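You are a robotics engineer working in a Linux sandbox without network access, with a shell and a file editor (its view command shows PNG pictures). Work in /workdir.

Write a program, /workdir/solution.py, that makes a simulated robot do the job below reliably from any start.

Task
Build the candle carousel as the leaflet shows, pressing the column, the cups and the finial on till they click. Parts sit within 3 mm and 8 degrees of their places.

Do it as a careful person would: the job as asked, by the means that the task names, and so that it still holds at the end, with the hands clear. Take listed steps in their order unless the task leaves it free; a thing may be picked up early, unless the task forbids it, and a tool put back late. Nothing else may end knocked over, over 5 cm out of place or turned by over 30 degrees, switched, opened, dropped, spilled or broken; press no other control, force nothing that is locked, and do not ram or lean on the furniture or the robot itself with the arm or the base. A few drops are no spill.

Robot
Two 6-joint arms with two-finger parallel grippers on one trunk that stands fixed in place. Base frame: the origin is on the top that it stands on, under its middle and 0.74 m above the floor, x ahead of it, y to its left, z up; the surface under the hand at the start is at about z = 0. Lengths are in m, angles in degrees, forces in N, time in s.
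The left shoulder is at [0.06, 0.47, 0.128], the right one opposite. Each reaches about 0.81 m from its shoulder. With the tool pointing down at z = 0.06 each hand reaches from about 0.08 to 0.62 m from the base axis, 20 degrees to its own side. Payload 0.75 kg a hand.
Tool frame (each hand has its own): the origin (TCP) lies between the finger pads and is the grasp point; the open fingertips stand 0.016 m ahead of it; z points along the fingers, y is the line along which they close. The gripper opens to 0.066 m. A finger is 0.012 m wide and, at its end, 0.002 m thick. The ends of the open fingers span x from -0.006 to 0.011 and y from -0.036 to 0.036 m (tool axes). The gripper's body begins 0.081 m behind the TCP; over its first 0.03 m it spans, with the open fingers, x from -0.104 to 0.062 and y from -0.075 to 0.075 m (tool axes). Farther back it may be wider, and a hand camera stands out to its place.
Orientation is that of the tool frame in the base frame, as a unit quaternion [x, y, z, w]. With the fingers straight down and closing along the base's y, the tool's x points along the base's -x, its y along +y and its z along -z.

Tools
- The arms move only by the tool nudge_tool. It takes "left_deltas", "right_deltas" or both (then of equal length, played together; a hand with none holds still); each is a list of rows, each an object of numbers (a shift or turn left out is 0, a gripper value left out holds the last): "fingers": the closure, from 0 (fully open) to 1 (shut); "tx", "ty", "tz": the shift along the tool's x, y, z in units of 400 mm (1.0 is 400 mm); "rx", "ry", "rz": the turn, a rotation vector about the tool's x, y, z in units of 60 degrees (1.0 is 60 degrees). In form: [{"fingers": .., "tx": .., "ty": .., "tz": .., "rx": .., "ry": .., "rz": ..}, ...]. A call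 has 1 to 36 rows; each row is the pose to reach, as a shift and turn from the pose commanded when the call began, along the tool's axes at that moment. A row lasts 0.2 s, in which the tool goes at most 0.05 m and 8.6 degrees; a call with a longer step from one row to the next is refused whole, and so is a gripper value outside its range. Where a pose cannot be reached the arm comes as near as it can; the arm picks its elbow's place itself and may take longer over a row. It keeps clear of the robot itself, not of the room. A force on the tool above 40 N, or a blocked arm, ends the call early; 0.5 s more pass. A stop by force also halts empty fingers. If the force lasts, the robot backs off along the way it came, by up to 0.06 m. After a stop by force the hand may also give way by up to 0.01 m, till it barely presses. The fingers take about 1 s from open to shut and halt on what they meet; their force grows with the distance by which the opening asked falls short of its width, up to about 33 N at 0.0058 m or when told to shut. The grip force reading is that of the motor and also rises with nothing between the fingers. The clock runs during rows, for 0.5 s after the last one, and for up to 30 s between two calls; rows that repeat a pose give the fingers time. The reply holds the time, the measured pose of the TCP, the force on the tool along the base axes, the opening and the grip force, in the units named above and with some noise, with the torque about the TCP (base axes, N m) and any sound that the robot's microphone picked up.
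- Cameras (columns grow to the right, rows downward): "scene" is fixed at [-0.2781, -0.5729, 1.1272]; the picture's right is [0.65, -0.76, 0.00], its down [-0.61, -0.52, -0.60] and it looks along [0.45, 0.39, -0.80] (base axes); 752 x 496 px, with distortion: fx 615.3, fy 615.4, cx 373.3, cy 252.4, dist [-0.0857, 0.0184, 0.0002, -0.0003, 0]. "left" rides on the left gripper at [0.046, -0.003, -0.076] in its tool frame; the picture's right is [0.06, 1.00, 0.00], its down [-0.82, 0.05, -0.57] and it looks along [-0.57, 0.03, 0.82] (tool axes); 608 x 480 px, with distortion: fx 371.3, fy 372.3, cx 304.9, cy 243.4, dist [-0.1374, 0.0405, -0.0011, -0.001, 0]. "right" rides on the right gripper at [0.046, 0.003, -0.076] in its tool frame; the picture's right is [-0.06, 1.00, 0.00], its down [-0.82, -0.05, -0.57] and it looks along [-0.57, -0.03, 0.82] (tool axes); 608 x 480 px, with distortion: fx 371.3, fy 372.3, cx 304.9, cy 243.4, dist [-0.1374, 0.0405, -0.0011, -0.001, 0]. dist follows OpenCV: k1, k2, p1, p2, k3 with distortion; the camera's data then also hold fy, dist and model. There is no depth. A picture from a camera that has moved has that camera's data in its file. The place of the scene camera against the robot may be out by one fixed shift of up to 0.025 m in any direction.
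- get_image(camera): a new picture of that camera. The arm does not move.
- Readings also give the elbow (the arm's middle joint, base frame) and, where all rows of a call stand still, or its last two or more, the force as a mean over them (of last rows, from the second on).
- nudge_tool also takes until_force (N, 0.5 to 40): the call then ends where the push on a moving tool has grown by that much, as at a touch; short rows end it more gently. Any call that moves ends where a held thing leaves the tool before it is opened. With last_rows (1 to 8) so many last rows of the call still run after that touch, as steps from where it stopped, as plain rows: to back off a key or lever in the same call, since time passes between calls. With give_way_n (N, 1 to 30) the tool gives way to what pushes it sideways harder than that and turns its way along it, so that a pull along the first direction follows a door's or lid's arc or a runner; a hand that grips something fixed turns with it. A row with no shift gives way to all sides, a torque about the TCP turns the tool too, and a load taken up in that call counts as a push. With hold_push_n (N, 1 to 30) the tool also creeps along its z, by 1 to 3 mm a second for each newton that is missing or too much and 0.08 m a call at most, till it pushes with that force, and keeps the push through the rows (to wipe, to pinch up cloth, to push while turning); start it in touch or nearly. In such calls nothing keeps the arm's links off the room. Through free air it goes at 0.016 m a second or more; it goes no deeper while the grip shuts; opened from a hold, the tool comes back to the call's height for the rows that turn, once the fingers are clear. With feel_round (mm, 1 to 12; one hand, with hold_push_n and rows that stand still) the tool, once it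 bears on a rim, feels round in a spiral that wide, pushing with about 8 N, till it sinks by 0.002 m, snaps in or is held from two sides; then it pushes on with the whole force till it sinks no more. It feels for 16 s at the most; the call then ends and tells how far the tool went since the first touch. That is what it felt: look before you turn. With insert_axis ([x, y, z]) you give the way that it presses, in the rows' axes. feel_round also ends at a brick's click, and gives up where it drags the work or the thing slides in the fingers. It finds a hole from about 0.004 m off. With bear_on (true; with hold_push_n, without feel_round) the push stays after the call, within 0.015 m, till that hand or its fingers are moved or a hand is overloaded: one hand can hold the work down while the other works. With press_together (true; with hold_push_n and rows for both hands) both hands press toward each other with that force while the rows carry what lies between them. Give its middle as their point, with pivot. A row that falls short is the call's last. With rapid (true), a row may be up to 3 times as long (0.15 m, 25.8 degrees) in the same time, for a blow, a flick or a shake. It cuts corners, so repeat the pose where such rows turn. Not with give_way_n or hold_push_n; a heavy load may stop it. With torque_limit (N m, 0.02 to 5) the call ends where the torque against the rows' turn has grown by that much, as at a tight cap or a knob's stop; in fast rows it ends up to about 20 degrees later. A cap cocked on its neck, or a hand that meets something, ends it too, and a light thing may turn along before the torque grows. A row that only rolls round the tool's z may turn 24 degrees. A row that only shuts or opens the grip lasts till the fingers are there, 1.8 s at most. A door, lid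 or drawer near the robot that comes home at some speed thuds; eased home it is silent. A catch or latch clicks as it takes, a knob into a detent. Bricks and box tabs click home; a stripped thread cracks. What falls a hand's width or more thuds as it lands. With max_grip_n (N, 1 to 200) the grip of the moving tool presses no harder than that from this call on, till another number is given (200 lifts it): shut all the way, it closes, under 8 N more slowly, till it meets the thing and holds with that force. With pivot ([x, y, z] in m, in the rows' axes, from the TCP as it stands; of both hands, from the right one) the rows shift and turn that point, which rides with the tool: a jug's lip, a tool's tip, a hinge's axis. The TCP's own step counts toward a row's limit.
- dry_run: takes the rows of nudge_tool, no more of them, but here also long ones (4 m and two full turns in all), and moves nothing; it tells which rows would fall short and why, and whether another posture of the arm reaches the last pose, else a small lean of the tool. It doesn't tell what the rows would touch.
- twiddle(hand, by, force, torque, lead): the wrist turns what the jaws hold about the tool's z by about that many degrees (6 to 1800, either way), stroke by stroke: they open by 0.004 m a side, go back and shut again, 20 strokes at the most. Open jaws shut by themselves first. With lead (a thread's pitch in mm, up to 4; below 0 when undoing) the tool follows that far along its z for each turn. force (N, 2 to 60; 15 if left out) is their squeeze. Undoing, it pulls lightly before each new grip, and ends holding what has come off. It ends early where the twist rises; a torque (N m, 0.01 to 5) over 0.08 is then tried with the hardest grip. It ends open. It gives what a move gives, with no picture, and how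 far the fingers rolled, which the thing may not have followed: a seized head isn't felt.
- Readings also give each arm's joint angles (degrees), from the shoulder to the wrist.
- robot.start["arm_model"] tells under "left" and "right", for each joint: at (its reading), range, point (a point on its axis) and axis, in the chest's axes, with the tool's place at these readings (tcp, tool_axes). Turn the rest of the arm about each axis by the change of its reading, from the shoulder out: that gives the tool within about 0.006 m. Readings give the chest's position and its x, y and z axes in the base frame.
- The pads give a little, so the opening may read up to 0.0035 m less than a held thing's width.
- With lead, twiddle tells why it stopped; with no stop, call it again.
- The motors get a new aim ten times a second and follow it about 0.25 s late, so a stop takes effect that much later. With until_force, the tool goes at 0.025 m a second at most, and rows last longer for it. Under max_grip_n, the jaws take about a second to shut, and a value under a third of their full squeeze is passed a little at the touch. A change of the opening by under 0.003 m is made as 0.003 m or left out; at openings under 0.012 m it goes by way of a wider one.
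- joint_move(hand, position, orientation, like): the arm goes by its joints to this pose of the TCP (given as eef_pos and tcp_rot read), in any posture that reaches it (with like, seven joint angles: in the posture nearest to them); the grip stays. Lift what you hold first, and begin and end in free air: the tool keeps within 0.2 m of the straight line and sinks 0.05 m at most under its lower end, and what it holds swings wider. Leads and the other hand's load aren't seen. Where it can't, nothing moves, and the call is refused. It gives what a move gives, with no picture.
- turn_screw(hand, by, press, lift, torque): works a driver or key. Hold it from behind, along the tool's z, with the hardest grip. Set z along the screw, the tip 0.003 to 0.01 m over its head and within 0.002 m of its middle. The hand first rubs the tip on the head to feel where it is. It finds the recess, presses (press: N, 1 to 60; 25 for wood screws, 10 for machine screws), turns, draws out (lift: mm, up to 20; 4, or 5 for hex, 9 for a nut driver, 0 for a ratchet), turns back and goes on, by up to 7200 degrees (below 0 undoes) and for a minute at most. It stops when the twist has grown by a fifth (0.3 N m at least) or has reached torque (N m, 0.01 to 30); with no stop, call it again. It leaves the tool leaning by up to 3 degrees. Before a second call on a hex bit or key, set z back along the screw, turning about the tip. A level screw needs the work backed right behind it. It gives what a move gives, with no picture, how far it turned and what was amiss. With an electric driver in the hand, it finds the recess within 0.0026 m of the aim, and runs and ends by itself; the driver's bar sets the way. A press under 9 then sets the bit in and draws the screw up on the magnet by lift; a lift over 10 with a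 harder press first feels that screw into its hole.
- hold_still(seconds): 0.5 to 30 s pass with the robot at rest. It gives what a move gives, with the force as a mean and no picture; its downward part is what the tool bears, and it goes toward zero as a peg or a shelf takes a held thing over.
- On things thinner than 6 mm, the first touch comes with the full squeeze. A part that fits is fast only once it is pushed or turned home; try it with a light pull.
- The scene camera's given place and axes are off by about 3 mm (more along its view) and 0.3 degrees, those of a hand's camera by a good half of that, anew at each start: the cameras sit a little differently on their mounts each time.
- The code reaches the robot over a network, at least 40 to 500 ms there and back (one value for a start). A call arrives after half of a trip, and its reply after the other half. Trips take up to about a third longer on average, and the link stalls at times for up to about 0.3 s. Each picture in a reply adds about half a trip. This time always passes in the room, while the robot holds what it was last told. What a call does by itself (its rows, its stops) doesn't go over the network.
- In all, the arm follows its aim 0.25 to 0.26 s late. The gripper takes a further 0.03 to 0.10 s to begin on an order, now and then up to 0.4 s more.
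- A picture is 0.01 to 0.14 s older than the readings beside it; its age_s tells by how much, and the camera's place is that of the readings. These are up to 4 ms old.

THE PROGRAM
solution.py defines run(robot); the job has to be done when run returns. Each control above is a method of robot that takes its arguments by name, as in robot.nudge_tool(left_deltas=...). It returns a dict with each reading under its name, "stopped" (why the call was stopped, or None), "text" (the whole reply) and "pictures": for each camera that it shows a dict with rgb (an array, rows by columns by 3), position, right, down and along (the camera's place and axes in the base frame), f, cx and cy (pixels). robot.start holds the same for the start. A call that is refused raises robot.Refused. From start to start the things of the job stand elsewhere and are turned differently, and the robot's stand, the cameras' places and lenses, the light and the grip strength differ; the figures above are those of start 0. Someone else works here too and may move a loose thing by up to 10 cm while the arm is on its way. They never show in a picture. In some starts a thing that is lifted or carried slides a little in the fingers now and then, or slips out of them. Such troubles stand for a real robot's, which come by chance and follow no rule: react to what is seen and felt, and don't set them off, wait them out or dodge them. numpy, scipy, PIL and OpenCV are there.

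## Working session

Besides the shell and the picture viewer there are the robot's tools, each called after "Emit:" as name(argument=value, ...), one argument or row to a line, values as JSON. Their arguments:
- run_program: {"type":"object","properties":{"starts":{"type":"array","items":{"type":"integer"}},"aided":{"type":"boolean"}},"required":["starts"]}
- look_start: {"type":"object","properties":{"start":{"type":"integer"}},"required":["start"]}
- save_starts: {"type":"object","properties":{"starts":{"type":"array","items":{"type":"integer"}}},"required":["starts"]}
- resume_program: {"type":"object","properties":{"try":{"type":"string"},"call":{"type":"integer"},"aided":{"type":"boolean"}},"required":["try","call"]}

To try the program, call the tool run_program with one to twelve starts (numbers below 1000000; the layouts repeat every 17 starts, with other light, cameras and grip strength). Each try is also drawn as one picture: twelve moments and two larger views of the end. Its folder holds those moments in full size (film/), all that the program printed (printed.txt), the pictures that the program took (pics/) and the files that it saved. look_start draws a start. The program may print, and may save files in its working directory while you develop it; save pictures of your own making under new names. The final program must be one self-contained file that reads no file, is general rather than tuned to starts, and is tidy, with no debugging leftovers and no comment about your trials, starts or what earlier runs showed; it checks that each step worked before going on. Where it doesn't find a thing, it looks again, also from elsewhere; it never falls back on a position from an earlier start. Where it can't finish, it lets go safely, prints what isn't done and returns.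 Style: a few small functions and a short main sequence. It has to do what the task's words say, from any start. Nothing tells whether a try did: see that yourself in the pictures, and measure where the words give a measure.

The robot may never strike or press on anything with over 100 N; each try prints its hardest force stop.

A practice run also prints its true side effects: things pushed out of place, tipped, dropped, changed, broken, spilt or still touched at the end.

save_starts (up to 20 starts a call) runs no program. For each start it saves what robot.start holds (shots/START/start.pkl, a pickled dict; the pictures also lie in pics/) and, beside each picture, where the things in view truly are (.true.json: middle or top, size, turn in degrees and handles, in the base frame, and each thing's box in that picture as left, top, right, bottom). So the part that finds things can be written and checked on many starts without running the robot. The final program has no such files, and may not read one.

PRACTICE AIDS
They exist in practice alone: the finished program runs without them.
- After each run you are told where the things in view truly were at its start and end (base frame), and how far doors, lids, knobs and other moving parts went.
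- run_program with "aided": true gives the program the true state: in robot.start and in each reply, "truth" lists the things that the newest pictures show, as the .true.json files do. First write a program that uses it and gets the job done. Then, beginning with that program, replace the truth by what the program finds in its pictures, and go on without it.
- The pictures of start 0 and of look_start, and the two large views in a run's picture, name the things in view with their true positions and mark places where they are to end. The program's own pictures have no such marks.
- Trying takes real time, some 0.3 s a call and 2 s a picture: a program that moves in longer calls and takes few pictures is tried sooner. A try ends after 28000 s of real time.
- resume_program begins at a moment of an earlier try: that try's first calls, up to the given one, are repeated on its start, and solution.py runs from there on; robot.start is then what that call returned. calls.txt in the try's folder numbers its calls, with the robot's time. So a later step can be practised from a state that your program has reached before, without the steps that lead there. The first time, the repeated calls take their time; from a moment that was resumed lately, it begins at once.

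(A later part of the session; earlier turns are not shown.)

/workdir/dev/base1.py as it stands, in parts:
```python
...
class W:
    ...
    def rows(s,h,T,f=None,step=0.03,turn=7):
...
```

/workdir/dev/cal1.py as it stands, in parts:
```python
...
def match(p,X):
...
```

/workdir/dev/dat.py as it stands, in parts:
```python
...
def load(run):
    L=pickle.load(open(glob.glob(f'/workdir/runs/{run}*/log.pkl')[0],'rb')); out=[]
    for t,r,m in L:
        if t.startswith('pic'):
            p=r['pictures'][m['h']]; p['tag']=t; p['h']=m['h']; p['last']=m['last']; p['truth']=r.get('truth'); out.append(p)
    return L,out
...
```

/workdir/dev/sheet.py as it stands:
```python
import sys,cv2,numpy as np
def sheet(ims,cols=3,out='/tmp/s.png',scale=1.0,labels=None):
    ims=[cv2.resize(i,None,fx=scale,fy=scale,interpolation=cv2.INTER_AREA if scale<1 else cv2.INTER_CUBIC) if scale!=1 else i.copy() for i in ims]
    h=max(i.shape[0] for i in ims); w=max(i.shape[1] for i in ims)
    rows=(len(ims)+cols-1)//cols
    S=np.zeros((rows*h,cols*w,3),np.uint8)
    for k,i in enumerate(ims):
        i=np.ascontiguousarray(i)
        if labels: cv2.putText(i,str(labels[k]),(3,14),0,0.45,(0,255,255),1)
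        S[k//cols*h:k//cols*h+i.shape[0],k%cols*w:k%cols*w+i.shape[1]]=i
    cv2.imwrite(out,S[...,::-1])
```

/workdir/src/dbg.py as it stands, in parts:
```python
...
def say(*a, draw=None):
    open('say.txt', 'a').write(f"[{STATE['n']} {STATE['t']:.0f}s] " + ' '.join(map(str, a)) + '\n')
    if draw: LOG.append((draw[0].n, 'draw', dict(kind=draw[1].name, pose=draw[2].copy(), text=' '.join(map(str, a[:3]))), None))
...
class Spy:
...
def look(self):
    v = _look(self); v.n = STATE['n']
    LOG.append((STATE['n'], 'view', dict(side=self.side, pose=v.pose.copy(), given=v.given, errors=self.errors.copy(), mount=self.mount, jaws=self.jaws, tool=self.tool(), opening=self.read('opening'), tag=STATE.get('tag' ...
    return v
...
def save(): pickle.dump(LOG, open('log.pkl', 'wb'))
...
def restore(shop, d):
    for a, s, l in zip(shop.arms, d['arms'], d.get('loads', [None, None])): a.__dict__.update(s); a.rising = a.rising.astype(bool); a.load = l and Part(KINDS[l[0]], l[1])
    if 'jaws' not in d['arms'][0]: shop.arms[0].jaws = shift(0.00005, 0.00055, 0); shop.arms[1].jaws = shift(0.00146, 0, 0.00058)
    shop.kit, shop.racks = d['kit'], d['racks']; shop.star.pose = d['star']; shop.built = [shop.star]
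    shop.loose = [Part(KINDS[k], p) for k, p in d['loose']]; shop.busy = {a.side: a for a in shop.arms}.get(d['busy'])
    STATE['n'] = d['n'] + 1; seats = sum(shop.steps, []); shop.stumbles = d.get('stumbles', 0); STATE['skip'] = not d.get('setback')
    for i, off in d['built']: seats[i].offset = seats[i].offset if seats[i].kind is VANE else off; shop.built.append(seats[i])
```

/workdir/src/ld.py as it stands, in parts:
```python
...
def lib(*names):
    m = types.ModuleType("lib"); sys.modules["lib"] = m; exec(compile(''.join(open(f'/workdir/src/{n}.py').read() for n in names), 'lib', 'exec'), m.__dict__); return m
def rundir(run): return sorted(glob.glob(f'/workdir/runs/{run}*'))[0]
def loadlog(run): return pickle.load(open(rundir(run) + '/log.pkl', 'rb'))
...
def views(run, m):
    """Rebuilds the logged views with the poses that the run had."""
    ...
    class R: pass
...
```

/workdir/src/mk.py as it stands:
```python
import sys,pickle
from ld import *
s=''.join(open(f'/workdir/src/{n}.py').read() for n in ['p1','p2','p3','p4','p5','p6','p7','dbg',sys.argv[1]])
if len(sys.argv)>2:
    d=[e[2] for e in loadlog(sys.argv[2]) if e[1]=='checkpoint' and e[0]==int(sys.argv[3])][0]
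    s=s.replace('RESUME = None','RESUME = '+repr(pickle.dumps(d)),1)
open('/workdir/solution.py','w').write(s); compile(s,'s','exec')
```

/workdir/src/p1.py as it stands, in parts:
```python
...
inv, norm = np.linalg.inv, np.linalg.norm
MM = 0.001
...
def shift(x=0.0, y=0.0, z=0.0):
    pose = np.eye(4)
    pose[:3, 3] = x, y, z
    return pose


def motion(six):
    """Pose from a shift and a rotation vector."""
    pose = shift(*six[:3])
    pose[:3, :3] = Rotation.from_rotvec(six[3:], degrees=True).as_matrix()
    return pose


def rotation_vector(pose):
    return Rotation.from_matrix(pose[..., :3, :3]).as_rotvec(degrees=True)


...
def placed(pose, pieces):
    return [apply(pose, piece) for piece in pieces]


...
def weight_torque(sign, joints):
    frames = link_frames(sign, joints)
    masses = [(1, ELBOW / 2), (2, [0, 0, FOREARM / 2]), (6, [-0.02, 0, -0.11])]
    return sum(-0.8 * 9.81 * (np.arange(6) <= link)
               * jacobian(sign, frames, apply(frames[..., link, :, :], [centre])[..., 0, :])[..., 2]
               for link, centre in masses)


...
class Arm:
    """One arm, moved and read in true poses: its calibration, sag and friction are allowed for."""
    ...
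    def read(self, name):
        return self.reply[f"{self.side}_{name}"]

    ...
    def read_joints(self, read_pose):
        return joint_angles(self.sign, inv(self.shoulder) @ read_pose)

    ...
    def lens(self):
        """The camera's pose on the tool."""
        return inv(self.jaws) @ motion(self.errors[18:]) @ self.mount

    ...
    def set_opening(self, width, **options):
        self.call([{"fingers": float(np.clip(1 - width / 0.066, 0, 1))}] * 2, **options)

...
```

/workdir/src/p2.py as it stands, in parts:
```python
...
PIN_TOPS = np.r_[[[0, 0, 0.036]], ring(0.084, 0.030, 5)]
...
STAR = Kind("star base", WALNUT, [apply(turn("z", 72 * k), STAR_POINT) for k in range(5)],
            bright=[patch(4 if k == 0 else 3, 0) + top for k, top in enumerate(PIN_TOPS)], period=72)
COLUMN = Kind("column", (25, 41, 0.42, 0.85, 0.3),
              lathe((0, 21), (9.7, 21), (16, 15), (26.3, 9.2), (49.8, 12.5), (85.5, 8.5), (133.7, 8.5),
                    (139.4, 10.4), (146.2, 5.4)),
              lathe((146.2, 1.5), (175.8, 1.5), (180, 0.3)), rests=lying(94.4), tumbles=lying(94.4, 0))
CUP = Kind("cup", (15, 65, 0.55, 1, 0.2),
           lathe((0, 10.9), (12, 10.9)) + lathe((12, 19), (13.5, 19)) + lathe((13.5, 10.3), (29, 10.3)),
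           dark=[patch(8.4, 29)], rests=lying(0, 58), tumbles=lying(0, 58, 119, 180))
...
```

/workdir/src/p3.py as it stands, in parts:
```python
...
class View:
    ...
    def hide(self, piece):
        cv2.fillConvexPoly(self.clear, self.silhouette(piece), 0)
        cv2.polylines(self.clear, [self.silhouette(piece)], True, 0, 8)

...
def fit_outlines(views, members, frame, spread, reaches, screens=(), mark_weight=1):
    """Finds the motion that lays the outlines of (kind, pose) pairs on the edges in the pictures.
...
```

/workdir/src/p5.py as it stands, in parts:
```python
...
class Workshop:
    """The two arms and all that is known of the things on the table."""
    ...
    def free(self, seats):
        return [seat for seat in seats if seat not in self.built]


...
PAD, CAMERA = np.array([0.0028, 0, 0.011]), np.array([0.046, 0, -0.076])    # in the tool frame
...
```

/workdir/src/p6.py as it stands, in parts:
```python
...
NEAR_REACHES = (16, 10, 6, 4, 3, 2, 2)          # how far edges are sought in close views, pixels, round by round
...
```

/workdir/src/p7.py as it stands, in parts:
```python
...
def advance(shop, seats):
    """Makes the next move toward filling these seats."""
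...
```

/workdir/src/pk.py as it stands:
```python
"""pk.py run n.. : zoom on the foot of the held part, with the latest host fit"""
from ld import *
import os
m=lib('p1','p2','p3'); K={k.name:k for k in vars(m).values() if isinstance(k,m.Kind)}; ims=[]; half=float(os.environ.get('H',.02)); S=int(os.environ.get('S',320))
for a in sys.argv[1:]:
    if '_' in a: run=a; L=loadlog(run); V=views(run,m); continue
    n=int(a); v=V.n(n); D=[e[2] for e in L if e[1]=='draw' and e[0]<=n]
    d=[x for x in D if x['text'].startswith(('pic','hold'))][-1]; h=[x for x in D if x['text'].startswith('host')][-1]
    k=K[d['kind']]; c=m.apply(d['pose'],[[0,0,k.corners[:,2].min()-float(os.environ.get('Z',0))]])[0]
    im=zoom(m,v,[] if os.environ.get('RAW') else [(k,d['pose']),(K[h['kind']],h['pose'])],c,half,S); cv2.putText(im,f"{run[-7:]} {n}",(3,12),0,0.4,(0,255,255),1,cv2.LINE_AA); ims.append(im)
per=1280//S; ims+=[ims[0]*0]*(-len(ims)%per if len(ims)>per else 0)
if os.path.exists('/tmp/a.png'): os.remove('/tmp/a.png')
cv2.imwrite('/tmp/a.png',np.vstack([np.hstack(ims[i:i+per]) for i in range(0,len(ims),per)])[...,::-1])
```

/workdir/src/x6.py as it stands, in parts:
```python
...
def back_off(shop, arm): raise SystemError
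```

```bash
cd /workdir/src; cat > t28.py <<'EOF'
"""star fit in hover pictures against the spy fit"""
from ld import *
import re
m=lib('p1','p2','p3','p4','p5','p6'); m.say=lambda *a,**k:None
K={k.name:k for k in vars(m).values() if isinstance(k,m.Kind)}
for run in ['020_start%s'%s for s in sys.argv[1:]]:
    L=loadlog(run); V=views(run,m); vn=[e[0] for e in L if e[1]=='view']
    S=[(int(x[1]),x[2]) for x in (re.match(r'\[(\d+) \d+s\] (.*)',l) for l in open(rundir(run)+'/say.txt')) if x]
    print('==',run)
    for i,(n,t) in enumerate(S):
        if t.startswith('hover'):
            hold=[e for e in L if e[1]=='draw' and e[0]<=n and e[2]['text'].startswith('hold')][-1]
            if hold[2]['kind']!='cup': continue
            host=[e for e in L if e[1]=='draw' and e[0]<=n and e[2]['text'].startswith('host')][-1]
            v=V.n(hold[0]); hp=host[2]['pose']
            for p in m.placed(hold[2]['pose'],m.CUP.pieces): v.hide(p)
            ch,share,shown=m.fit_outlines([v],[(m.STAR,hp),(m.COLUMN,hp@m.shift(z=0.022))],hp,(3,3,1,.1,.1,.3),m.NEAR_REACHES[1:],(),3)
            seat=min([hp@m.shift(*p[:2],0.022) for p in m.PIN_TOPS[1:]],key=lambda s:m.norm((s-hold[2]['pose'])[:2,3]))
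            res=[x for x in S[i:] if x[1].startswith(('touch','SETBACK'))][0][1]
            q=v.arm.read_joints(v.given@m.inv(v.arm.mount)); vs=V.n(host[0]); qs=v.arm.read_joints(vs.given@m.inv(v.arm.mount))
            print(hold[0],v.arm.side[0],f'{share:.2f} {shown:.2f}',((ch@seat-seat)[:3,3]*1000).round(1),t[6:18],res[10:30],m.weight_torque(v.arm.sign,q)[3:5].round(2),m.weight_torque(v.arm.sign,qs)[3:5].round(2))
EOF
OMP_NUM_THREADS=1 python t28.py 340 345 354
```

```text
== 020_start340
217 l 0.82 0.24 [-0.3 -0.4 -0.3] [0. 0.] [-0. False [-0.4 -0.4] 34 [-0.46 -0.15] [-0.45 -0.15]
239 l 0.20 0.21 [1.8 0.5 0.1] [0.5 0.5] [- True [2.1 1.1] 18.0 [-0.45 -0.15] [-0.45 -0.15]
288 r 0.81 0.09 [-0.1 -0.9  1.1] [0. 0.] [-0. e right arm was stop [-0.3   0.11] [-0.4   0.11]
326 r 0.76 0.14 [ 0.1 -0.5 -0. ] [0. 0.] [-0. False [0.9 1.1] 37.3 [-0.36  0.  ] [-0.45 -0.01]
349 r 0.80 0.11 [ 0.3 -0.3 -0. ] [-0.5 -0.5]  e right arm was stop [-0.29  0.02] [-0.45 -0.01]
393 r 0.82 0.09 [-0.2 -0.2  0.2] [0. 0.] [ 0. True [-0.1 -0.3] 18. [-0.29  0.15] [-0.4   0.15]
430 r 0.90 0.10 [-0.   0.1 -0.8] [0. 0.] [ 0. False [0.2 0.2] 38.1 [-0.15 -0.1 ] [-0.22 -0.14]
448 r 0.88 0.09 [-0.2  0.1 -1.1] [-0.5 -0.5]  False [-0.   0.3] 38 [-0.13 -0.09] [-0.22 -0.14]
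465 r 0.91 0.09 [-0.1  0.5 -0.9] [ 1. -1.] [- True [-0.7 -1.7] 17. [-0.12 -0.09] [-0.22 -0.14]
560 r 0.90 0.02 [ 1.1 -1.   0.1] [0. 0.] [ 0. e right arm was stop [-0.17  0.01] [-0.02 -0.02]
612 r 0.86 0.02 [-0.5 -0.1 -1. ] [0. 0.] [-0. False [0.3 0.3] 34.3 [-0.17 -0.13] [-0.23 -0.18]
633 r 0.87 0.02 [-0.3  0.2 -0.7] [-0.5 -0.5]  True [ 0.5 -0.5] 19. [-0.17 -0.13] [-0.23 -0.18]
678 r 0.90 0.02 [ 0.1 -0.2  0.3] [0. 0.] [-0. False [-0.2  0.2] 37 [-0.1  -0.13] [-0.06 -0.08]
696 r 0.89 0.02 [-0.2 -0.1  0.3] [ 0.5 -0.5]  e right arm was stop [-0.11 -0.14] [-0.06 -0.08]
734 r 0.71 0.12 [ 0.1 -0.3 -0.6] [0. 0.] [-0. True [ 0.7 -0.5] 17. [0.16 0.05] [0.35 0.04]
== 020_start345
314 r 0.77 0.15 [ 0.  -0.4  0.6] [0. 0.] [-0. False [ 0.6 -0.1] 37 [-0.48  0.08] [-0.54  0.04]
356 r 0.88 0.05 [-0.2 -0.4  0.9] [0. 0.] [ 0. True [-0.8  0.4] 31. [0.09 0.24] [0.12 0.31]
409 r 0.69 0.11 [-0.2 -0.1 -0.3] [0. 0.] [-0. True [-0.2  1. ] 15. [0.19 0.3 ] [0.27 0.34]
451 l 0.81 0.03 [-0.1 -0.   0.3] [0. 0.] [-0. True [-0.1 -0.8] 18. [0.13 0.07] [0.23 0.09]
491 r 0.74 0.03 [ 0.1  0.4 -0.1] [0. 0.] [ 0. False [2.9 1.7] 35.0 [-0.11 -0.05] [-0.21 -0.1 ]
514 r 0.77 0.03 [-0.1  0.2 -0.2] [0. 0.] [-0. False [0.1 0.6] 36.7 [-0.1  -0.05] [-0.21 -0.1 ]
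535 r 0.92 0.13 [-0.4  0.  -1.2] [ 0. -1.] [- False [0.4 0.9] 34.5 [ 0.21 -0.01] [-0.21 -0.1 ]
574 r 0.69 0.09 [ 0.   0.1 -0.2] [0. 0.] [-0. False [-0.5  1.6] 37 [0.22 0.02] [0.26 0.04]
595 r 0.70 0.09 [-0.1  0.1  0. ] [ 0.  -0.5]  True [0.1 0.6] 12.0 [0.22 0.02] [0.26 0.04]
638 r 0.80 0.15 [-0.2 -0.6  0.2] [0. 0.] [ 0. False [0.3 0.4] 36.2 [-0.13 -0.01] [-0.24 -0.05]
661 r 0.19 0.13 [-1.3 -1.6  0.6] [-0.5 -0.5]  True [0.3 1. ] 19.5 [-0.14 -0.02] [-0.24 -0.05]
== 020_start354
294 r 0.76 0.07 [ 0.2  0.1 -0.1] [0. 0.] [-0. True [-0.9  0.4] 20. [-0.29  0.32] [-0.3   0.32]
334 r 0.92 0.22 [ 0.3 -0.6  0.1] [0. 0.] [-0. True [ 0.  -0.6] 15. [0.35 0.1 ] [0.45 0.12]
372 l 0.79 0.16 [-0.1 -0.1 -0.6] [0. 0.] [ 0. True [ 0.7 -0.7] 19. [-0.31 -0.14] [-0.38 -0.19]
430 r 0.83 0.15 [ 0.3  0.5 -1. ] [0. 0.] [-0. True [-1.2 -0. ] 24. [-0.02  0.14] [-0.06  0.34]
472 r 0.79 0.10 [ 0.1 -0.3 -1.1] [0. 0.] [-0. True [0.1 1. ] 13.8 [0.03 0.18] [0.03 0.26]
```

```bash
cd /workdir/src; OMP_NUM_THREADS=1 H=.032 Z=-0.012 python pk.py 020_start340 288 326 430 448 465 612 633 678; ../sy 020_start340 612 652 | cut -c1-110
```

```text
612 hold cup 0.93 0.64 1 open 0.0184 [0.1 -0 -0.1] [-0.3 0.2 0]
612 hover [0 0] [-0.1 -0.8 19] [66 38 59 3.1 83 -122]
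613  down 2.5 0 [-0.4 -0.3 17] [0.3, 1.0, 0.6]
614  down 5.0 0 [-0.4 -0 16] [0.0, 2.1, 0.9]
615  down 7.5 0 [-0.4 -0.1 14] [0.3, -0.1, -0.2]
616  down 10 0 [0 0.3 12] [0.5, 0.3, 0.2]
617  down 12 0 [-0.1 -0.1 10] [0.0, 1.6, 0.4]
618  down 15 0 [-0.4 -0.6 8.2] [0.4, 1.8, 4.8]
619  down 15 0 [-0.4 -0.6 8.2] [-0.7, -0.4, 3.1]
620  down 15 0 [-0.4 -0.6 8.2] [-1.8, -3.7, 1.6]
621  down 15 0 [-0.4 -0.6 8.2] [-0.5, -1.5, 4.0]
622  down 15 0 [-0.1 -0.3 8.2] [0.4, 2.1, 8.2]
623  down 17 0 [0.3 0.3 8.2] [0.0, -0.5, 9.2]
624  down 17 4 [0.4 0.5 8.3] [-1.4, -4.3, 8.6]
625  down 17 9 [0.4 0.4 8.3] [-1.6, -1.4, 15]
626  down 17 13 [0.5 0.4 8.3] [-1.0, -3.6, 17]
627  down 17 18 [0.5 0.4 8.2] [-0.9, 0.0, 24]
628  down 17 22 [0.6 0.3 8.3] [1.1, 0.3, 28]
629  down 17 27 [0.7 0.3 8.3] [0.4, 0.4, 33]
630  down 17 31 [0.8 0.3 8.4] [-1.5, -2.5, 34]
630 touch cup False [0.3 0.3] 34
633 hold cup 0.94 0.64 1 open 0.0184 [-0 -0 -0] [-0.3 -0.1 0]
634 hover [-0.5 -0.5] [0.1 -0.3 20] [66 38 59 3.2 83 -122]
635  down 2.5 0 [-0.2 -0.6 17] [1.8, 2.0, 0.6]
636  down 5.0 0 [0.4 0.6 17] [0.9, 1.5, 1.1]
637  down 7.5 0 [0.3 0.7 15] [1.0, 1.0, 0.0]
638  down 10 0 [-0.4 -0.7 12] [0.4, 1.3, -0.4]
639  down 10 0 [-0.4 -0.8 12] [-0.3, 1.4, 1.9]
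640  down 10 0 [-0.5 -0.7 12] [-0.1, -2.3, -0.5]
641  down 10 0 [-1.2 0.3 11] [-1.3, -2.1, 0.2]
642  down 10 0 [0.7 0.8 10] [0.1, 2.6, 0.9]
643  down 12 0 [-0.4 -0.7 9.1] [-0.5, -1.9, 0.0]
644  down 15 0 [0 -0.7 8.5] [-1.1, -3.4, 1.3]
645  down 17 0 [0.5 -0.5 8.3] [-0.2, -0.3, 9.7]
646  down 17 4 [1.3 -2.5 6.1] [-1.3, -5.1, 7.3]
647  down 20 4 [1.4 -2.3 5.4] [-2.0, -7.1, 9.6]
648  down 20 9 [1.4 -2.6 4.2] [-2.1, -5.0, 14]
649  down 22 9 [1.4 -2.6 4.2] [-1.2, -3.8, 14]
650 ['heard: snap', 'stops so far: 3, the hardest at 41 N']
650  down 22 13 [1.4 -2.6 0.3] [-1.1, -3.1, 19]
650 touch cup True [0.5 -0.5] 19
```

View /tmp/a.png

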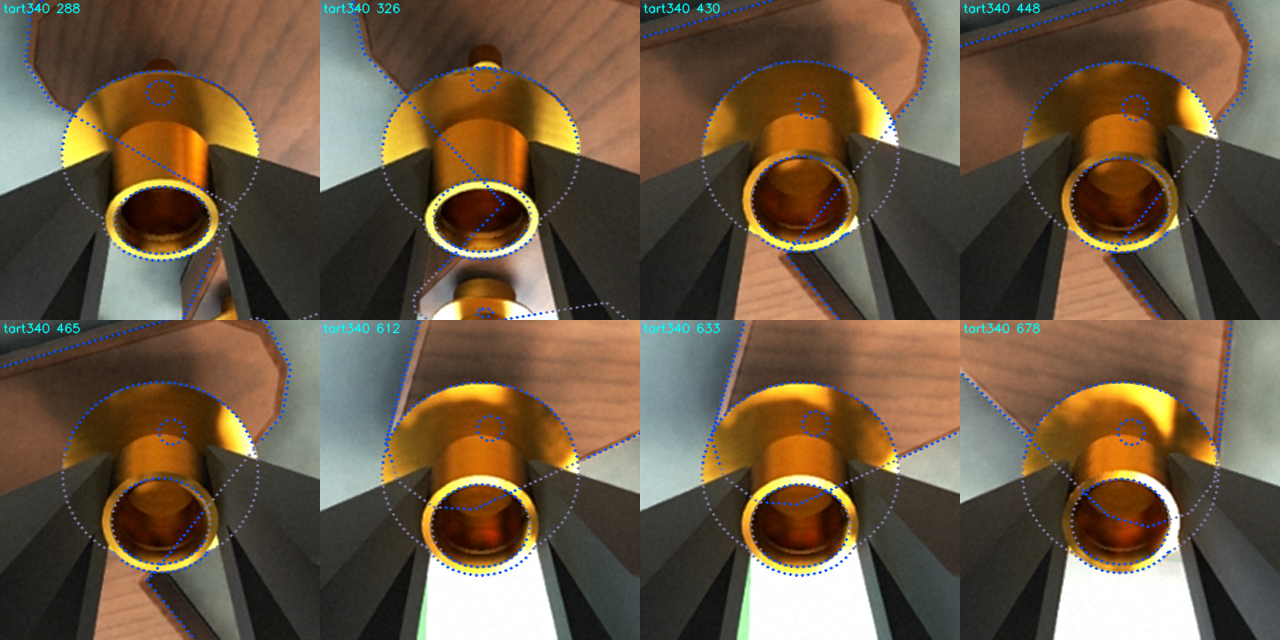

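```bash
cd /workdir/src; grep -n checkpoint ../runs/020_start340/say.txt | sed -n 1,14p | cut -d' ' -f1 | tr '\n' ' '; head -3 ../runs/020_start340/calls.txt | cut -c1-150; cat > x7.py <<'EOF'
RESUME = None
_run, _take_stock = run, take_stock
class Done(Exception): pass
CUR = {}
def probe(arm, tag):
    shop = CUR['shop']; v = arm.look(); tool = v.pose @ inv(arm.lens()); pose = tool @ arm.load.pose
    ch, sh, _ = fit_outlines([v], [(CUP, pose)], tool @ shift(*PAD), (1.5, 1.5, 1.5, 4, 3, 0), NEAR_REACHES[2:])
    cup = ch @ pose
    for p in placed(cup, CUP.pieces): v.hide(p)
    hp = shop.star.pose
    cs, s2, shown = fit_outlines([v], [(STAR, hp), (COLUMN, hp @ shift(z=0.022))], hp, (3, 3, 1, .1, .1, .3), NEAR_REACHES[1:], (), 3)
    seat = min(shop.steps[1], key=lambda s: norm((s.pose - cup)[:2, 3])).pose
    say('probe', tag, f'{sh:.2f} {s2:.2f} {shown:.2f}', 'read', (pose - seat)[:3, 3] / MM, 'cupmoved', (cup - pose)[:3, 3] / MM, 'starmoved', (cs @ seat - seat)[:3, 3] / MM, arm.read('wrist_force'), draw=(v, CUP, cup))
_plunger = Arm.plunger
def plunger(self, point):
    f = _plunger(self, point)
    def g(depth, aside=(0, 0), force=0):
        f(depth, aside, force)
        if depth > 9 * MM and force < 20: probe(self, f'{depth / MM:.0f} {force:.0f}')
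    return g
Arm.plunger = plunger
_let_go = let_go
def let_go(arm, relief):
    probe(arm, 'relaxed'); load = arm.load
    arm.set_opening(0.034); probe(arm, 'open')
    _let_go(arm, relief)
def run(robot):
    try:
        shop = CUR['shop'] = Workshop(Spy(robot)); restore(shop, pickle.loads(RESUME))
        for k in range(4):
            try: advance(shop, shop.free(shop.steps[1]))
            except Setback as e: say('SETBACK', e); back_off(shop, shop.busy)
    except Exception: say(traceback.format_exc()[-900:]); print('CRASH')
    finally: save()
EOF
python mk.py x7 020_start340 268
```

```text
15:[106 47:[146 63:[173 72:[193 124:[268 153:[306 168:[317 260:[371 276:[383 318:[410 440:[484 447:[488 469:[508 586:[587 1 0.9 s joint_move
2 4.8 s nudge_tool
3 5.9 s joint_move
```

Emit:
resume_program(
  try="020_start340",
  call=268,
)

```text
start 340: the program ran to its end; ended at 864 s after 271 calls; force stops 0; side effects: none; picture: runs/024_start340/film.png
truly, at the start (base frame, m): star base middle [0.337, -0.042, 0.03], turned -90.0 degrees; carousel candle middle [0.303, 0.321, 0.059], turned -90.0 degrees; carousel candle middle [0.303, 0.277, 0.059], turned -90.0 degrees; carousel candle middle [0.303, 0.233, 0.059], turned -90.0 degrees; carousel candle middle [0.303, 0.189, 0.059], turned -90.0 degrees; carousel candle middle [0.303, 0.145, 0.059], turned -90.0 degrees; fan hub middle [0.468, -0.177, 0.033], turned -90.0 degrees; fan vane middle [0.443, 0.32, 0.041], turned 0.0 degrees; fan vane middle [0.443, 0.258, 0.041], turned 0.0 degrees; fan vane middle [0.443, 0.196, 0.041], turned 0.0 degrees; fan vane middle [0.443, -0.28, 0.041], turned 0.0 degrees; fan vane middle [0.443, -0.342, 0.041], turned 0.0 degrees; fan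 vane middle [0.443, -0.404, 0.041], turned 0.0 degrees; centre column middle [0.394, 0.115, 0.027], turned -168.0 degrees; candle cup middle [0.166, -0.192, 0.015], turned 157.0 degrees; candle cup middle [0.371, -0.212, 0.027], turned 55.0 degrees
truly, at the end (base frame, m): star base middle [0.34, -0.039, 0.03], turned -91.0 degrees; carousel candle middle [0.303, 0.321, 0.059], turned -90.0 degrees; carousel candle middle [0.303, 0.277, 0.059], turned -90.0 degrees; carousel candle middle [0.303, 0.233, 0.059], turned -90.0 degrees; carousel candle middle [0.303, 0.189, 0.059], turned -90.0 degrees; carousel candle middle [0.303, 0.145, 0.059], turned -90.0 degrees; fan hub middle [0.468, -0.177, 0.033], turned -90.0 degrees; fan vane middle [0.443, 0.32, 0.041], turned 0.0 degrees; fan vane middle [0.443, 0.258, 0.041], turned 0.0 degrees; fan vane middle [0.443, 0.196, 0.041], turned 0.0 degrees; fan vane middle [0.443, -0.28, 0.041], turned 0.0 degrees; fan vane middle [0.443, -0.342, 0.041], turned 0.0 degrees; centre column middle [0.331, -0.039, 0.124], turned 43.0 degrees; candle cup middle [0.359, 0.04, 0.049], turned 88.0 degrees; candle cup middle [0.262, -0.087, 0.049], turned 12.0 degrees; candle cup middle [0.264, 0.012, 0.049], turned 179.0 degrees
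```

```bash
cd /workdir; grep -E "probe|touch|hover|SETB|MOVE|snap" runs/024_start340/say.txt | sed -E 's/ +/ /g; s/\[ /[/g; s/^\[([0-9]+) [0-9]+s\]/\1/' | cut -c1-135 | head -90
```

```text
269 MOVE cup right from [183.7 -338. 0. ] t0.8@104 y103.8 to [414.7 -38.9 34.6] t0.2@56 y0.5 True lean 15
293 hover [0. 0.] [-0.6 0.2 16.9] [45.2 39.1 58.6 14.7 74.6 -63.7]
298 probe 10 0 1.00 0.84 0.09 read [1.6 2.4 9. ] cupmoved [0.1 0. -0. ] starmoved [0.1 -0.1 -0.4] [1.0, 1.3, 0.8]
300 probe 12 0 0.99 0.80 0.09 read [1.3 2.3 7.2] cupmoved [0.1 0.1 -0. ] starmoved [0.1 0.1 -0.1] [1.3, 0.2, 3.2]
302 probe 15 0 0.99 0.82 0.09 read [1.3 2.4 7.1] cupmoved [0.1 0. -0. ] starmoved [0.1 0.1 -0.2] [-0.6, -1.2, 6.6]
304 probe 15 4 0.91 0.78 0.09 read [0.2 2.7 5.2] cupmoved [0.3 -1.7 0.3] starmoved [0.2 0.1 -0.2] [1.5, 0.7, 12.5]
306 probe 18 4 0.90 0.76 0.09 read [0.4 2.7 5. ] cupmoved [0.3 -1.8 0.3] starmoved [0.4 0.2 -0.3] [0.1, 0.1, 11.3]
308 probe 18 9 0.92 0.80 0.08 read [0.1 2.8 4.5] cupmoved [0.3 -1.8 0.3] starmoved [0.2 0.3 -0.2] [-2.7, -2.2, 11.5]
310 probe 18 13 0.90 0.81 0.08 read [0.2 2.5 3.3] cupmoved [0.4 -1.8 0.4] starmoved [0.4 0.1 -0.5] [-3.7, -2.6, 17.5]
312 probe 20 13 0.90 0.81 0.08 read [0.3 2.4 3. ] cupmoved [0.4 -1.7 0.4] starmoved [0.4 -0. -0.4] [-0.2, 0.1, 20.2]
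313 NOTE nudge_tool ['heard: snap']
314 probe 20 18 0.90 0.79 0.08 read [0.1 2.4 -0.3] cupmoved [0.5 -1.8 0.7] starmoved [0.5 0.4 -0.7] [0.0, 0.3, 21.7]
314 touch cup True [-0. -0.4] 21.7
316 probe relaxed 0.94 0.86 0.13 read [-0. 2.6 -0.4] cupmoved [0.5 -1.7 0.7] starmoved [0.3 0.7 -1. ] [-1.4, -0.3, -2.0]
318 probe open 0.91 0.75 0.16 read [0.9 3.6 -0.6] cupmoved [-0.5 -2.3 0.4] starmoved [0.4 0.8 -1.1] [1.7, 2.7, 0.6]
322 MOVE cup right from [254. -217.7 12.4] t1.0@-128 y-128.0 to [266.6 14. 35.8] t0.2@58 y-1.1 True lean 0
342 hover [0. 0.] [-0.1 0.2 15.9] [66. 37.6 60.7 0.9 81.6 61.6]
349 probe 10 0 0.83 0.91 0.08 read [0.1 0.1 8.6] cupmoved [-0.1 -0.1 0.1] starmoved [0.2 -0.4 -0.3] [0.5, 1.8, 1.1]
351 probe 12 0 0.77 0.92 0.08 read [0.1 -0.2 6.8] cupmoved [0.7 -0.4 0.1] starmoved [0.3 -0.2 -0.5] [0.6, 0.2, 2.6]
353 probe 15 0 0.79 0.92 0.08 read [0.1 -0.2 6.8] cupmoved [0.7 -0.4 0.1] starmoved [0.4 -0.3 -0.4] [-0.7, -0.7, 2.2]
355 probe 15 4 0.77 0.93 0.08 read [0.4 -0.2 6. ] cupmoved [0.7 -0.5 0.1] starmoved [0.6 -0.3 -0.3] [-0.2, 0.3, 6.3]
357 probe 15 9 0.79 0.94 0.08 read [0.2 -0.2 4.8] cupmoved [0.7 -0.3 0.2] starmoved [0.4 -0.3 -0.3] [1.8, 2.4, 11.0]
359 probe 18 9 0.77 0.94 0.08 read [0.2 -0.3 4.1] cupmoved [0.7 -0.4 0.2] starmoved [0.4 -0.5 -0.5] [1.0, 1.2, 13.9]
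361 probe 18 13 0.77 0.94 0.08 read [0.2 -0.4 3.7] cupmoved [0.7 -0.4 0.2] starmoved [0.4 -0.4 -0.4] [1.7, 1.5, 15.1]
362 NOTE nudge_tool ['heard: snap']
363 probe 18 18 0.81 0.95 0.34 read [0.4 -0.6 -0.2] cupmoved [0.9 -0.5 0.4] starmoved [0.5 -0.6 -0.5] [1.9, 6.7, 16.8]
363 touch cup True [-0.1 0. ] 16.8
365 probe relaxed 0.78 0.94 0.34 read [-0.1 -0.2 -0.4] cupmoved [0.9 -0.6 0.4] starmoved [0. -0.2 -0.6] [1.5, 4.1, 2.6]
367 probe open 0.92 0.86 0.43 read [-0.3 -0.6 -0.6] cupmoved [0.8 0.2 0.7] starmoved [0.1 -0.3 -0.7] [-0.4, 0.0, -0.3]
371 MOVE cup right from [331.7 -381.4 13.4] t0.5@-121 y-121.5 to [359. -116.7 34.7] t0.0@9 y-0.6 True lean 0
391 hover [0. 0.] [0.7 -0.8 19.2] [49.9 23.5 84.1 -0.8 72.2 129.7]
396 probe 10 0 0.72 1.00 0.02 read [-2.1 1.4 11. ] cupmoved [0.7 -0.9 0.7] starmoved [0.2 0. 0.3] [0.3, 0.4, 0.7]
398 probe 12 0 0.72 1.00 0.02 read [-2. 1.1 8.7] cupmoved [0.6 -0.9 0.8] starmoved [0.2 0.1 0.4] [-0.1, -0.6, 0.7]
400 probe 15 0 0.70 1.00 0.02 read [-0.6 0.7 7.5] cupmoved [0.4 -1.3 0.1] starmoved [-0.2 -0.2 0.4] [0.4, -0.4, 3.3]
402 probe 15 0 0.70 1.00 0.02 read [-0.6 0.8 7.3] cupmoved [0.4 -1.3 0.1] starmoved [-0.2 -0.2 0.5] [0.9, 1.9, 3.5]
404 probe 15 0 0.68 1.00 0.02 read [-0.6 0.8 6.9] cupmoved [0.4 -1.4 0.1] starmoved [-0.2 -0.1 0.5] [2.4, 0.9, 4.8]
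406 probe 18 0 0.68 1.00 0.02 read [-0.7 0.8 6.9] cupmoved [0.4 -1.4 0. ] starmoved [-0.2 -0.2 0.5] [2.0, 0.6, 6.1]
408 probe 18 4 0.72 1.00 0.02 read [-0.6 0.7 5.4] cupmoved [0.5 -1.5 0. ] starmoved [-0.2 -0.3 0.4] [0.8, 0.9, 11.0]
410 probe 20 4 0.71 1.00 0.02 read [-0.6 0.7 5.1] cupmoved [0.4 -1.3 0.1] starmoved [-0.3 -0.2 0.4] [1.8, 1.6, 13.9]
412 probe 20 9 0.71 1.00 0.02 read [-0.6 0.7 4.7] cupmoved [0.5 -1.4 -0. ] starmoved [-0.2 -0.3 0.3] [1.5, 1.3, 15.4]
414 probe 20 13 0.71 1.00 0.02 read [-0.5 0.5 4.2] cupmoved [0.4 -1.3 0. ] starmoved [-0.1 -0.4 0.5] [2.3, 1.3, 18.2]
415 NOTE nudge_tool ['heard: snap']
416 probe 20 18 0.71 1.00 0.02 read [-0.4 0.2 0.6] cupmoved [0.6 -1.2 0.6] starmoved [-0.1 -0.4 0.2] [4.9, 2.5, 18.8]
416 touch cup True [1.5 0.1] 18.8
418 probe relaxed 0.75 1.00 0.02 read [-0.5 0.4 0.4] cupmoved [0.6 -1.1 0.8] starmoved [-0.2 -0.1 0.3] [-1.2, -1.9, -2.4]
420 probe open 0.78 1.00 0.02 read [-0.9 0.5 0.8] cupmoved [0.5 -0.9 0.6] starmoved [-0.4 -0.1 0.4] [-2.5, -1.8, -0.8]
424 MOVE cup right from [374.7 -209.2 12.7] t0.6@-48 y-48.2 to [265.4 -85.8 34. ] t0.0@-21 y-0.6 True lean 0
443 hover [0. 0.] [-0.1 0.4 17.3] [61.1 16.1 96.5 2.2 62.8 153.2]
450 probe 10 0 0.69 0.82 0.02 read [-2. 1.4 9.3] cupmoved [0.6 0.1 0.1] starmoved [-0.1 0.1 1.4] [-0.6, -1.5, 6.5]
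452 probe 12 0 0.72 0.80 0.02 read [-1.8 1.9 8.8] cupmoved [0.5 -0.2 -0.1] starmoved [-0.1 0.1 1.2] [0.3, -0.1, 8.8]
454 probe 12 0 0.72 0.80 0.02 read [-1.7 2. 8.8] cupmoved [0.5 -0.2 -0. ] starmoved [-0. 0.2 1.1] [-0.4, 0.9, 10.1]
456 probe 12 0 0.72 0.80 0.02 read [-1.8 2. 8.9] cupmoved [0.5 -0.2 -0.1] starmoved [-0.1 0.2 1.2] [0.0, -0.1, 5.5]
458 probe 15 0 0.74 0.78 0.02 read [-1.6 2.2 8.7] cupmoved [0.5 -0.4 -0.2] starmoved [-0. -0. 1.1] [0.1, 1.8, 12.3]
460 probe 15 4 0.73 0.80 0.02 read [-1.5 2.6 8.5] cupmoved [0.4 -0.8 -0.9] starmoved [0. 0. 1.2] [-0.2, 0.2, 12.5]
462 probe 15 9 0.78 0.83 0.02 read [-1.6 2.8 8.5] cupmoved [0.3 -1. -1.1] starmoved [-0. -0. 1.3] [0.5, 2.3, 16.2]
464 probe 15 13 0.83 0.79 0.02 read [-1.4 3.5 8. ] cupmoved [-0. -0.7 0.2] starmoved [0.2 0.2 1.4] [2.4, 3.9, 16.3]
466 probe 15 18 0.79 0.79 0.02 read [-1.7 3.4 6.6] cupmoved [0. -1.8 0.3] starmoved [0.1 -0.1 1.4] [1.3, 3.4, 19.6]
468 probe 18 18 0.78 0.78 0.02 read [-1.7 3.3 6.7] cupmoved [0.3 -1.8 0.4] starmoved [0.1 -0.2 1.5] [0.1, 2.2, 23.7]
471 touch cup False [0.5 1.1] 38.3
476 hover [-0.5 -0.5] [0.2 -0.1 18.3] [59.8 13. 101.4 5.4 56.2 150.3]
481 probe 10 0 0.79 0.78 0.02 read [-1.6 0.6 9.1] cupmoved [0.2 -0.1 0.1] starmoved [-0.2 0.1 1.2] [0.0, -0.1, 1.4]
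483 probe 10 0 0.73 0.78 0.02 read [-1.5 0.2 8.4] cupmoved [0.2 -0.1 0.1] starmoved [0.1 0.2 1.5] [0.4, 0.1, 1.4]
485 probe 10 0 0.78 0.76 0.02 read [-2.9 0.4 7.8] cupmoved [0.2 -0.1 0.1] starmoved [-0. -0. 1.2] [-0.7, 1.0, 0.9]
487 probe 12 0 0.79 0.73 0.02 read [-2.9 0.5 7.1] cupmoved [0.3 -0.1 0.1] starmoved [-0.1 0.1 1.3] [-0.8, -1.3, 6.8]
489 probe 15 0 0.79 0.73 0.02 read [-2.9 0.6 7.1] cupmoved [0.1 -0.1 0.1] starmoved [-0.1 0.1 1.3] [-1.7, -2.4, 9.7]
491 probe 18 0 0.80 0.77 0.02 read [-2.6 1.4 7.1] cupmoved [0.3 -0.1 0.1] starmoved [-0.2 0.1 1.2] [-3.2, -4.6, 14.2]
493 probe 18 4 0.79 0.75 0.02 read [-2.4 1.6 7. ] cupmoved [0.3 -0.1 0.2] starmoved [-0. 0.1 1.2] [-2.8, -3.7, 17.4]
495 probe 18 9 0.78 0.74 0.02 read [-2.2 1.6 7.2] cupmoved [0.2 -0.2 0.2] starmoved [0.1 0. 1.3] [-1.7, -3.4, 21.3]
497 probe 18 13 0.83 0.75 0.02 read [-2.2 1.7 7.1] cupmoved [0. -0.2 0.2] starmoved [0.1 -0.1 1.4] [-1.0, -2.6, 24.1]
499 probe 18 18 0.81 0.74 0.02 read [-2. 1.7 7.2] cupmoved [0.3 -0.2 0.3] starmoved [0.2 -0. 1.5] [-0.4, -3.0, 26.9]
501 touch cup False [0.4 0.7] 38.1
512 hover [0. -1.] [0.2 1.2 17.7] [59.7 13.6 100.7 5.6 56.8 150. ]
517 probe 10 0 0.84 0.77 0.02 read [-2.3 0.1 8.5] cupmoved [0.1 0.1 0.1] starmoved [0. 0.2 1.3] [0.6, -0.1, 1.2]
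519 probe 12 0 0.82 0.77 0.02 read [-2. 0.2 6.8] cupmoved [0.2 0.1 0. ] starmoved [0.1 0.3 1.2] [0.9, -0.4, 3.4]
521 probe 15 0 0.84 0.79 0.02 read [-0.3 -0.5 5.7] cupmoved [0.2 0.1 0.1] starmoved [-0.2 0.1 1.2] [0.1, -2.2, 5.0]
523 probe 18 0 0.82 0.78 0.02 read [-0.3 -0.6 5.2] cupmoved [0.1 0.1 0.1] starmoved [-0.2 0. 1.2] [0.8, -2.9, 8.9]
525 probe 18 4 0.80 0.79 0.02 read [-0.4 -0.5 4.5] cupmoved [0.2 0. 0.1] starmoved [-0.2 0.2 1.2] [-0.3, -1.9, 12.1]
527 probe 20 4 0.84 0.77 0.02 read [-0.1 -0.2 3.7] cupmoved [0.1 0. 0.1] starmoved [0. 0.4 1.2] [-1.1, -2.6, 13.5]
529 probe 20 9 0.86 0.77 0.02 read [-0.1 -0.3 2.9] cupmoved [0.1 0. 0.1] starmoved [-0. 0.2 1.3] [-0.7, -2.8, 17.1]
530 NOTE nudge_tool ['heard: snap']
531 probe 20 13 0.87 0.76 0.02 read [-0.1 -0.2 -0.7] cupmoved [0.1 0. 0.1] starmoved [0. 0.3 1.1] [1.3, 1.1, 18.2]
531 touch cup True [-0.1 -0.1] 18.2
533 probe relaxed 0.86 0.75 0.02 read [-0.3 0.1 -0.7] cupmoved [0.1 0. 0.2] starmoved [-0.2 0.6 1. ] [1.0, 2.2, -1.7]
535 probe open 0.78 0.72 0.02 read [-0.1 0. -0.3] cupmoved [-0.1 0. -0.2] starmoved [-0. 1. 0.3] [0.7, 1.3, -0.7]
```

```bash
cd /workdir/src; cat > t29.py <<'EOF'
from ld import *
m=lib('p1','p2','p3')
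from scipy.spatial.transform import Rotation as R
L=loadlog(sys.argv[1]); last=None; k=0
for e in L:
    if e[1] in('nudge_tool','joint_move','hold_still'): last=e
    if e[1]=='view':
        d=e[2]; s=d['side']; r=last[3]; k+=1
        rp=m.motion(np.r_[r[s+'_eef_pos'],R.from_quat(r[s+'_tcp_rot']).as_rotvec(degrees=True)])
        M=m.inv(rp)@d['given']; D=M@m.inv(d['mount'])
        lens=m.inv(d['jaws'])@m.motion(d['errors'][18:])@d['mount']
        E=m.inv(d['tool'])@d['pose']@m.inv(lens)
        if k%int(sys.argv[2])==0: print(e[0],s[0],'mount change',(D[:3,3]*1000).round(1),m.rotation_vector(D).round(2),'tool diff',(E[:3,3]*1000).round(1),m.rotation_vector(E).round(2))
EOF
OMP_NUM_THREADS=1 python t29.py 024_start340 4 | head -30; ../sy 024_start340 294 303
```

```text
289 r mount change [-1.5 -2.1  0.3] [ 0.12 -0.02 -0.13] tool diff [-1.6 -2.   0.4] [ 0.11 -0.03 -0.13]
302 r mount change [-2.1 -2.1  0.4] [ 0.09 -0.07 -0.09] tool diff [-2.2 -2.   0.5] [ 0.09 -0.08 -0.09]
310 r mount change [-1.7 -2.1  0.5] [ 0.02 -0.04 -0.06] tool diff [-1.7 -2.   0.6] [ 0.02 -0.04 -0.06]
318 r mount change [-2.1 -2.1  0.6] [ 0.08 -0.08 -0.04] tool diff [-2.1 -2.   0.7] [ 0.07 -0.09 -0.04]
335 r mount change [-1.7 -0.6 -0.3] [ 0.   -0.05  0.01] tool diff [-1.7 -0.6 -0.3] [ 0.   -0.05  0.01]
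351 r mount change [-0.2 -0.1  0.2] [-0.04 -0.02 -0.04] tool diff [-0.2 -0.1  0.2] [-0.04 -0.02 -0.04]
359 r mount change [-0.4 -0.3  0.3] [0.1  0.1  0.02] tool diff [-0.4 -0.3  0.3] [0.1  0.1  0.02]
367 r mount change [-0.2 -0.1  0.3] [ 0.04 -0.03  0.01] tool diff [-0.2 -0.1  0.3] [ 0.04 -0.03  0.01]
385 r mount change [ 0.9 -3.  -0.3] [ 0.09  0.02 -0.07] tool diff [ 0.9 -3.1 -0.3] [ 0.1   0.03 -0.07]
398 r mount change [ 1.5 -1.8  0.2] [ 0.05  0.04 -0.04] tool diff [ 1.5 -1.8  0.2] [ 0.05  0.05 -0.04]
406 r mount change [ 1.1 -2.1 -0.2] [-0.    0.09 -0.05] tool diff [ 1.1 -2.1 -0.2] [ 0.    0.1  -0.05]
414 r mount change [ 1.  -1.8 -0. ] [ 0.01 -0.   -0.02] tool diff [ 1.  -1.8 -0.1] [ 0.01  0.   -0.02]
424 r mount change [ 1.4 -1.7  0.1] [ 0.04  0.12 -0.05] tool diff [ 1.4 -1.7  0.1] [ 0.04  0.13 -0.05]
439 r mount change [ 1.1 -2.   0.1] [ 0.04  0.13 -0.07] tool diff [ 1.  -2.1  0.1] [ 0.05  0.14 -0.06]
454 r mount change [ 1.1 -2.1  0.3] [ 0.03  0.16 -0.05] tool diff [ 1.1 -2.1  0.3] [ 0.04  0.16 -0.04]
462 r mount change [ 0.9 -2.2  0.2] [-0.05  0.07 -0.05] tool diff [ 0.9 -2.3  0.2] [-0.04  0.08 -0.04]
474 r mount change [ 1.1 -2.2  0.2] [ 0.03  0.06 -0.02] tool diff [ 1.1 -2.2  0.2] [ 0.04  0.07 -0.02]
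487 r mount change [ 1.1 -2.2  0.3] [0.1  0.13 0.03] tool diff [ 1.1 -2.3  0.3] [0.11 0.13 0.04]
495 r mount change [ 1.1 -2.2  0.3] [ 0.14  0.04 -0.12] tool diff [ 1.  -2.3  0.3] [ 0.15  0.04 -0.11]
517 r mount change [ 0.8 -2.1  0.4] [-0.02 -0.   -0.05] tool diff [ 0.8 -2.1  0.4] [-0.01  0.   -0.04]
525 r mount change [ 0.9 -2.2  0.3] [ 0.01  0.06 -0.07] tool diff [ 0.8 -2.2  0.3] [ 0.02  0.07 -0.07]
533 r mount change [ 1.3 -2.1  0.6] [-0.    0.15 -0.06] tool diff [ 1.2 -2.1  0.6] [ 0.01  0.15 -0.06]
294  down 2.5 0 [0.1 0.7 14] [1.3, 2.4, 1.0]
295  down 5.0 0 [0.1 -0.3 13] [0.4, 1.3, 0.5]
296  down 7.5 0 [-0.3 -0.2 11] [-0.6, 0.7, 0.5]
298 probe 10 0 1.00 0.84 0.09 read [1.6 2.4 9] cupmoved [0.1 0 -0] starmoved [0.1 -0.1 -0.4] [1.0, 1.3, 0.8]
298  down 10 0 [0 0.3 9.3] [1.0, 1.3, 0.8]
300 probe 12 0 0.99 0.80 0.09 read [1.3 2.3 7.2] cupmoved [0.1 0.1 -0] starmoved [0.1 0.1 -0.1] [1.3, 0.2, 3.2]
300  down 12 0 [0.1 -0.3 7.1] [1.3, 0.2, 3.2]
302 probe 15 0 0.99 0.82 0.09 read [1.3 2.4 7.1] cupmoved [0.1 0 -0] starmoved [0.1 0.1 -0.2] [-0.6, -1.2, 6.6]
302  down 15 0 [-0 -0.4 6.9] [-0.6, -1.2, 6.6]
```

```bash
cd /workdir/src; cat > t30.py <<'EOF'
from ld import *
m=lib('p1','p2','p3')
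from scipy.spatial.transform import Rotation as R
for run in ['020_start%d'%s for s in (340,345,348,354,355)]:
  L=loadlog(run); last=None; rows={'left':[], 'right':[]}
  for e in L:
    if e[1] in('nudge_tool','joint_move','hold_still'): last=e
    if e[1]=='view':
        d=e[2]; s=d['side']; r=last[3]
        rows[s].append((np.array(r[s+'_eef_pos']),R.from_quat(r[s+'_tcp_rot']).as_matrix(),d['given'],r['time'],np.array(r[s+'_joint angles']),e[0]))
  for s,v in rows.items():
    A=np.vstack([np.c_[x[1],np.eye(3)] for x in v]); y=np.concatenate([x[2][:3,3]-x[0] for x in v])
    c=np.linalg.lstsq(A,y,rcond=None)[0]; res=(y-A@c).reshape(-1,3)*1000
    A0=A[:,:3]; c0=np.linalg.lstsq(A0,y,rcond=None)[0]
    rot=np.array([R.from_matrix(x[1].T@x[2][:3,:3]).as_rotvec(degrees=True) for x in v])
    print(run[-3:],s[0],len(v),'mount',(c[:3]*1000).round(1),'bias',(c[3:]*1000).round(2),'res',res.std(0).round(2),'without',((y-A0@c0).reshape(-1,3)*1000).std(0).round(2),'rot sd',rot.std(0).round(2))
    if run.endswith('340') and s=='right':
        for x,r in list(zip(v,res))[::12]: print('   ',x[5],int(x[3]),r.round(1),x[4].round())
EOF
OMP_NUM_THREADS=1 python t30.py
```

```text
340 l 109 mount [ 46.4  -2.8 -76.1] bias [ 0.89 -0.1  -0.05] res [0.2  0.17 0.21] without [0.2  0.17 0.21] rot sd [0.07 0.07 0.06]
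340 r 120 mount [ 46.5   2.8 -76. ] bias [-0.24  1.5  -0.5 ] res [0.22 0.19 0.2 ] without [0.29 0.3  0.22] rot sd [0.08 0.07 0.06]
    42 86 [0.3 0.1 0.3] [  62.   -1.    0.  114.  -18.   28. -155.]
    92 204 [0.1 0.1 0.1] [ 50.   1.   0.  90.  23.  82. 107.]
    288 555 [-0.3 -0.1 -0.3] [ 45.  41.   0.  58.  14.  77. -67.]
    427 779 [-0.   0.1  0.2] [  47.   25.    0.   73.    7.   88. -120.]
    549 984 [-0.  -0.   0.1] [  38.    7.    0.  114.   -1.   60. -142.]
    675 1197 [-0.2  0.1 -0.3] [  68.   23.    0.   73.   -5.   83. -130.]
    791 1372 [-0.1  0.1  0.1] [ 60.   3.   0. 106. -25.  51.  50.]
    1161 1931 [ 0.1 -0.2 -0.2] [63. 23.  0. 54. -4. 90. -0.]
    1337 2171 [ 1.3  0.1 -0.1] [ 60.  20.   0.  58.   1.  88. -17.]
    1463 2360 [0.  0.  0.1] [ 57.  27.   0.  46.  -1. 108.  91.]
345 l 130 mount [ 46.4  -2.8 -76.1] bias [-0.02 -0.87 -0.06] res [0.16 0.16 0.16] without [0.18 0.18 0.17] rot sd [0.07 0.06 0.05]
345 r 116 mount [ 46.5   2.8 -76. ] bias [ 1.42  0.33 -0.48] res [0.15 0.17 0.18] without [0.3  0.27 0.2 ] rot sd [0.06 0.09 0.06]
348 l 217 mount [ 46.5  -2.8 -76.1] bias [-0.76 -0.02 -0.05] res [0.17 0.18 0.2 ] without [0.18 0.19 0.21] rot sd [0.09 0.07 0.05]
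348 r 268 mount [ 46.4   2.8 -76. ] bias [ 0.36 -1.27 -0.42] res [0.21 0.17 0.2 ] without [0.25 0.25 0.22] rot sd [0.08 0.07 0.06]
354 l 82 mount [ 46.4  -2.8 -76. ] bias [ 0.38 -0.55 -0.  ] res [0.15 0.16 0.23] without [0.18 0.17 0.23] rot sd [0.09 0.08 0.06]
354 r 102 mount [ 46.5   2.8 -76. ] bias [ 0.81  0.86 -0.38] res [0.19 0.19 0.24] without [0.29 0.29 0.25] rot sd [0.11 0.08 0.06]
355 l 116 mount [ 46.4  -2.8 -76.1] bias [ 0.14  0.89 -0.04] res [0.15 0.18 0.17] without [0.18 0.22 0.19] rot sd [0.06 0.07 0.05]
355 r 119 mount [ 46.4   2.8 -76. ] bias [-1.57 -0.17 -0.49] res [0.18 0.18 0.18] without [0.26 0.24 0.21] rot sd [0.07 0.06 0.05]
```

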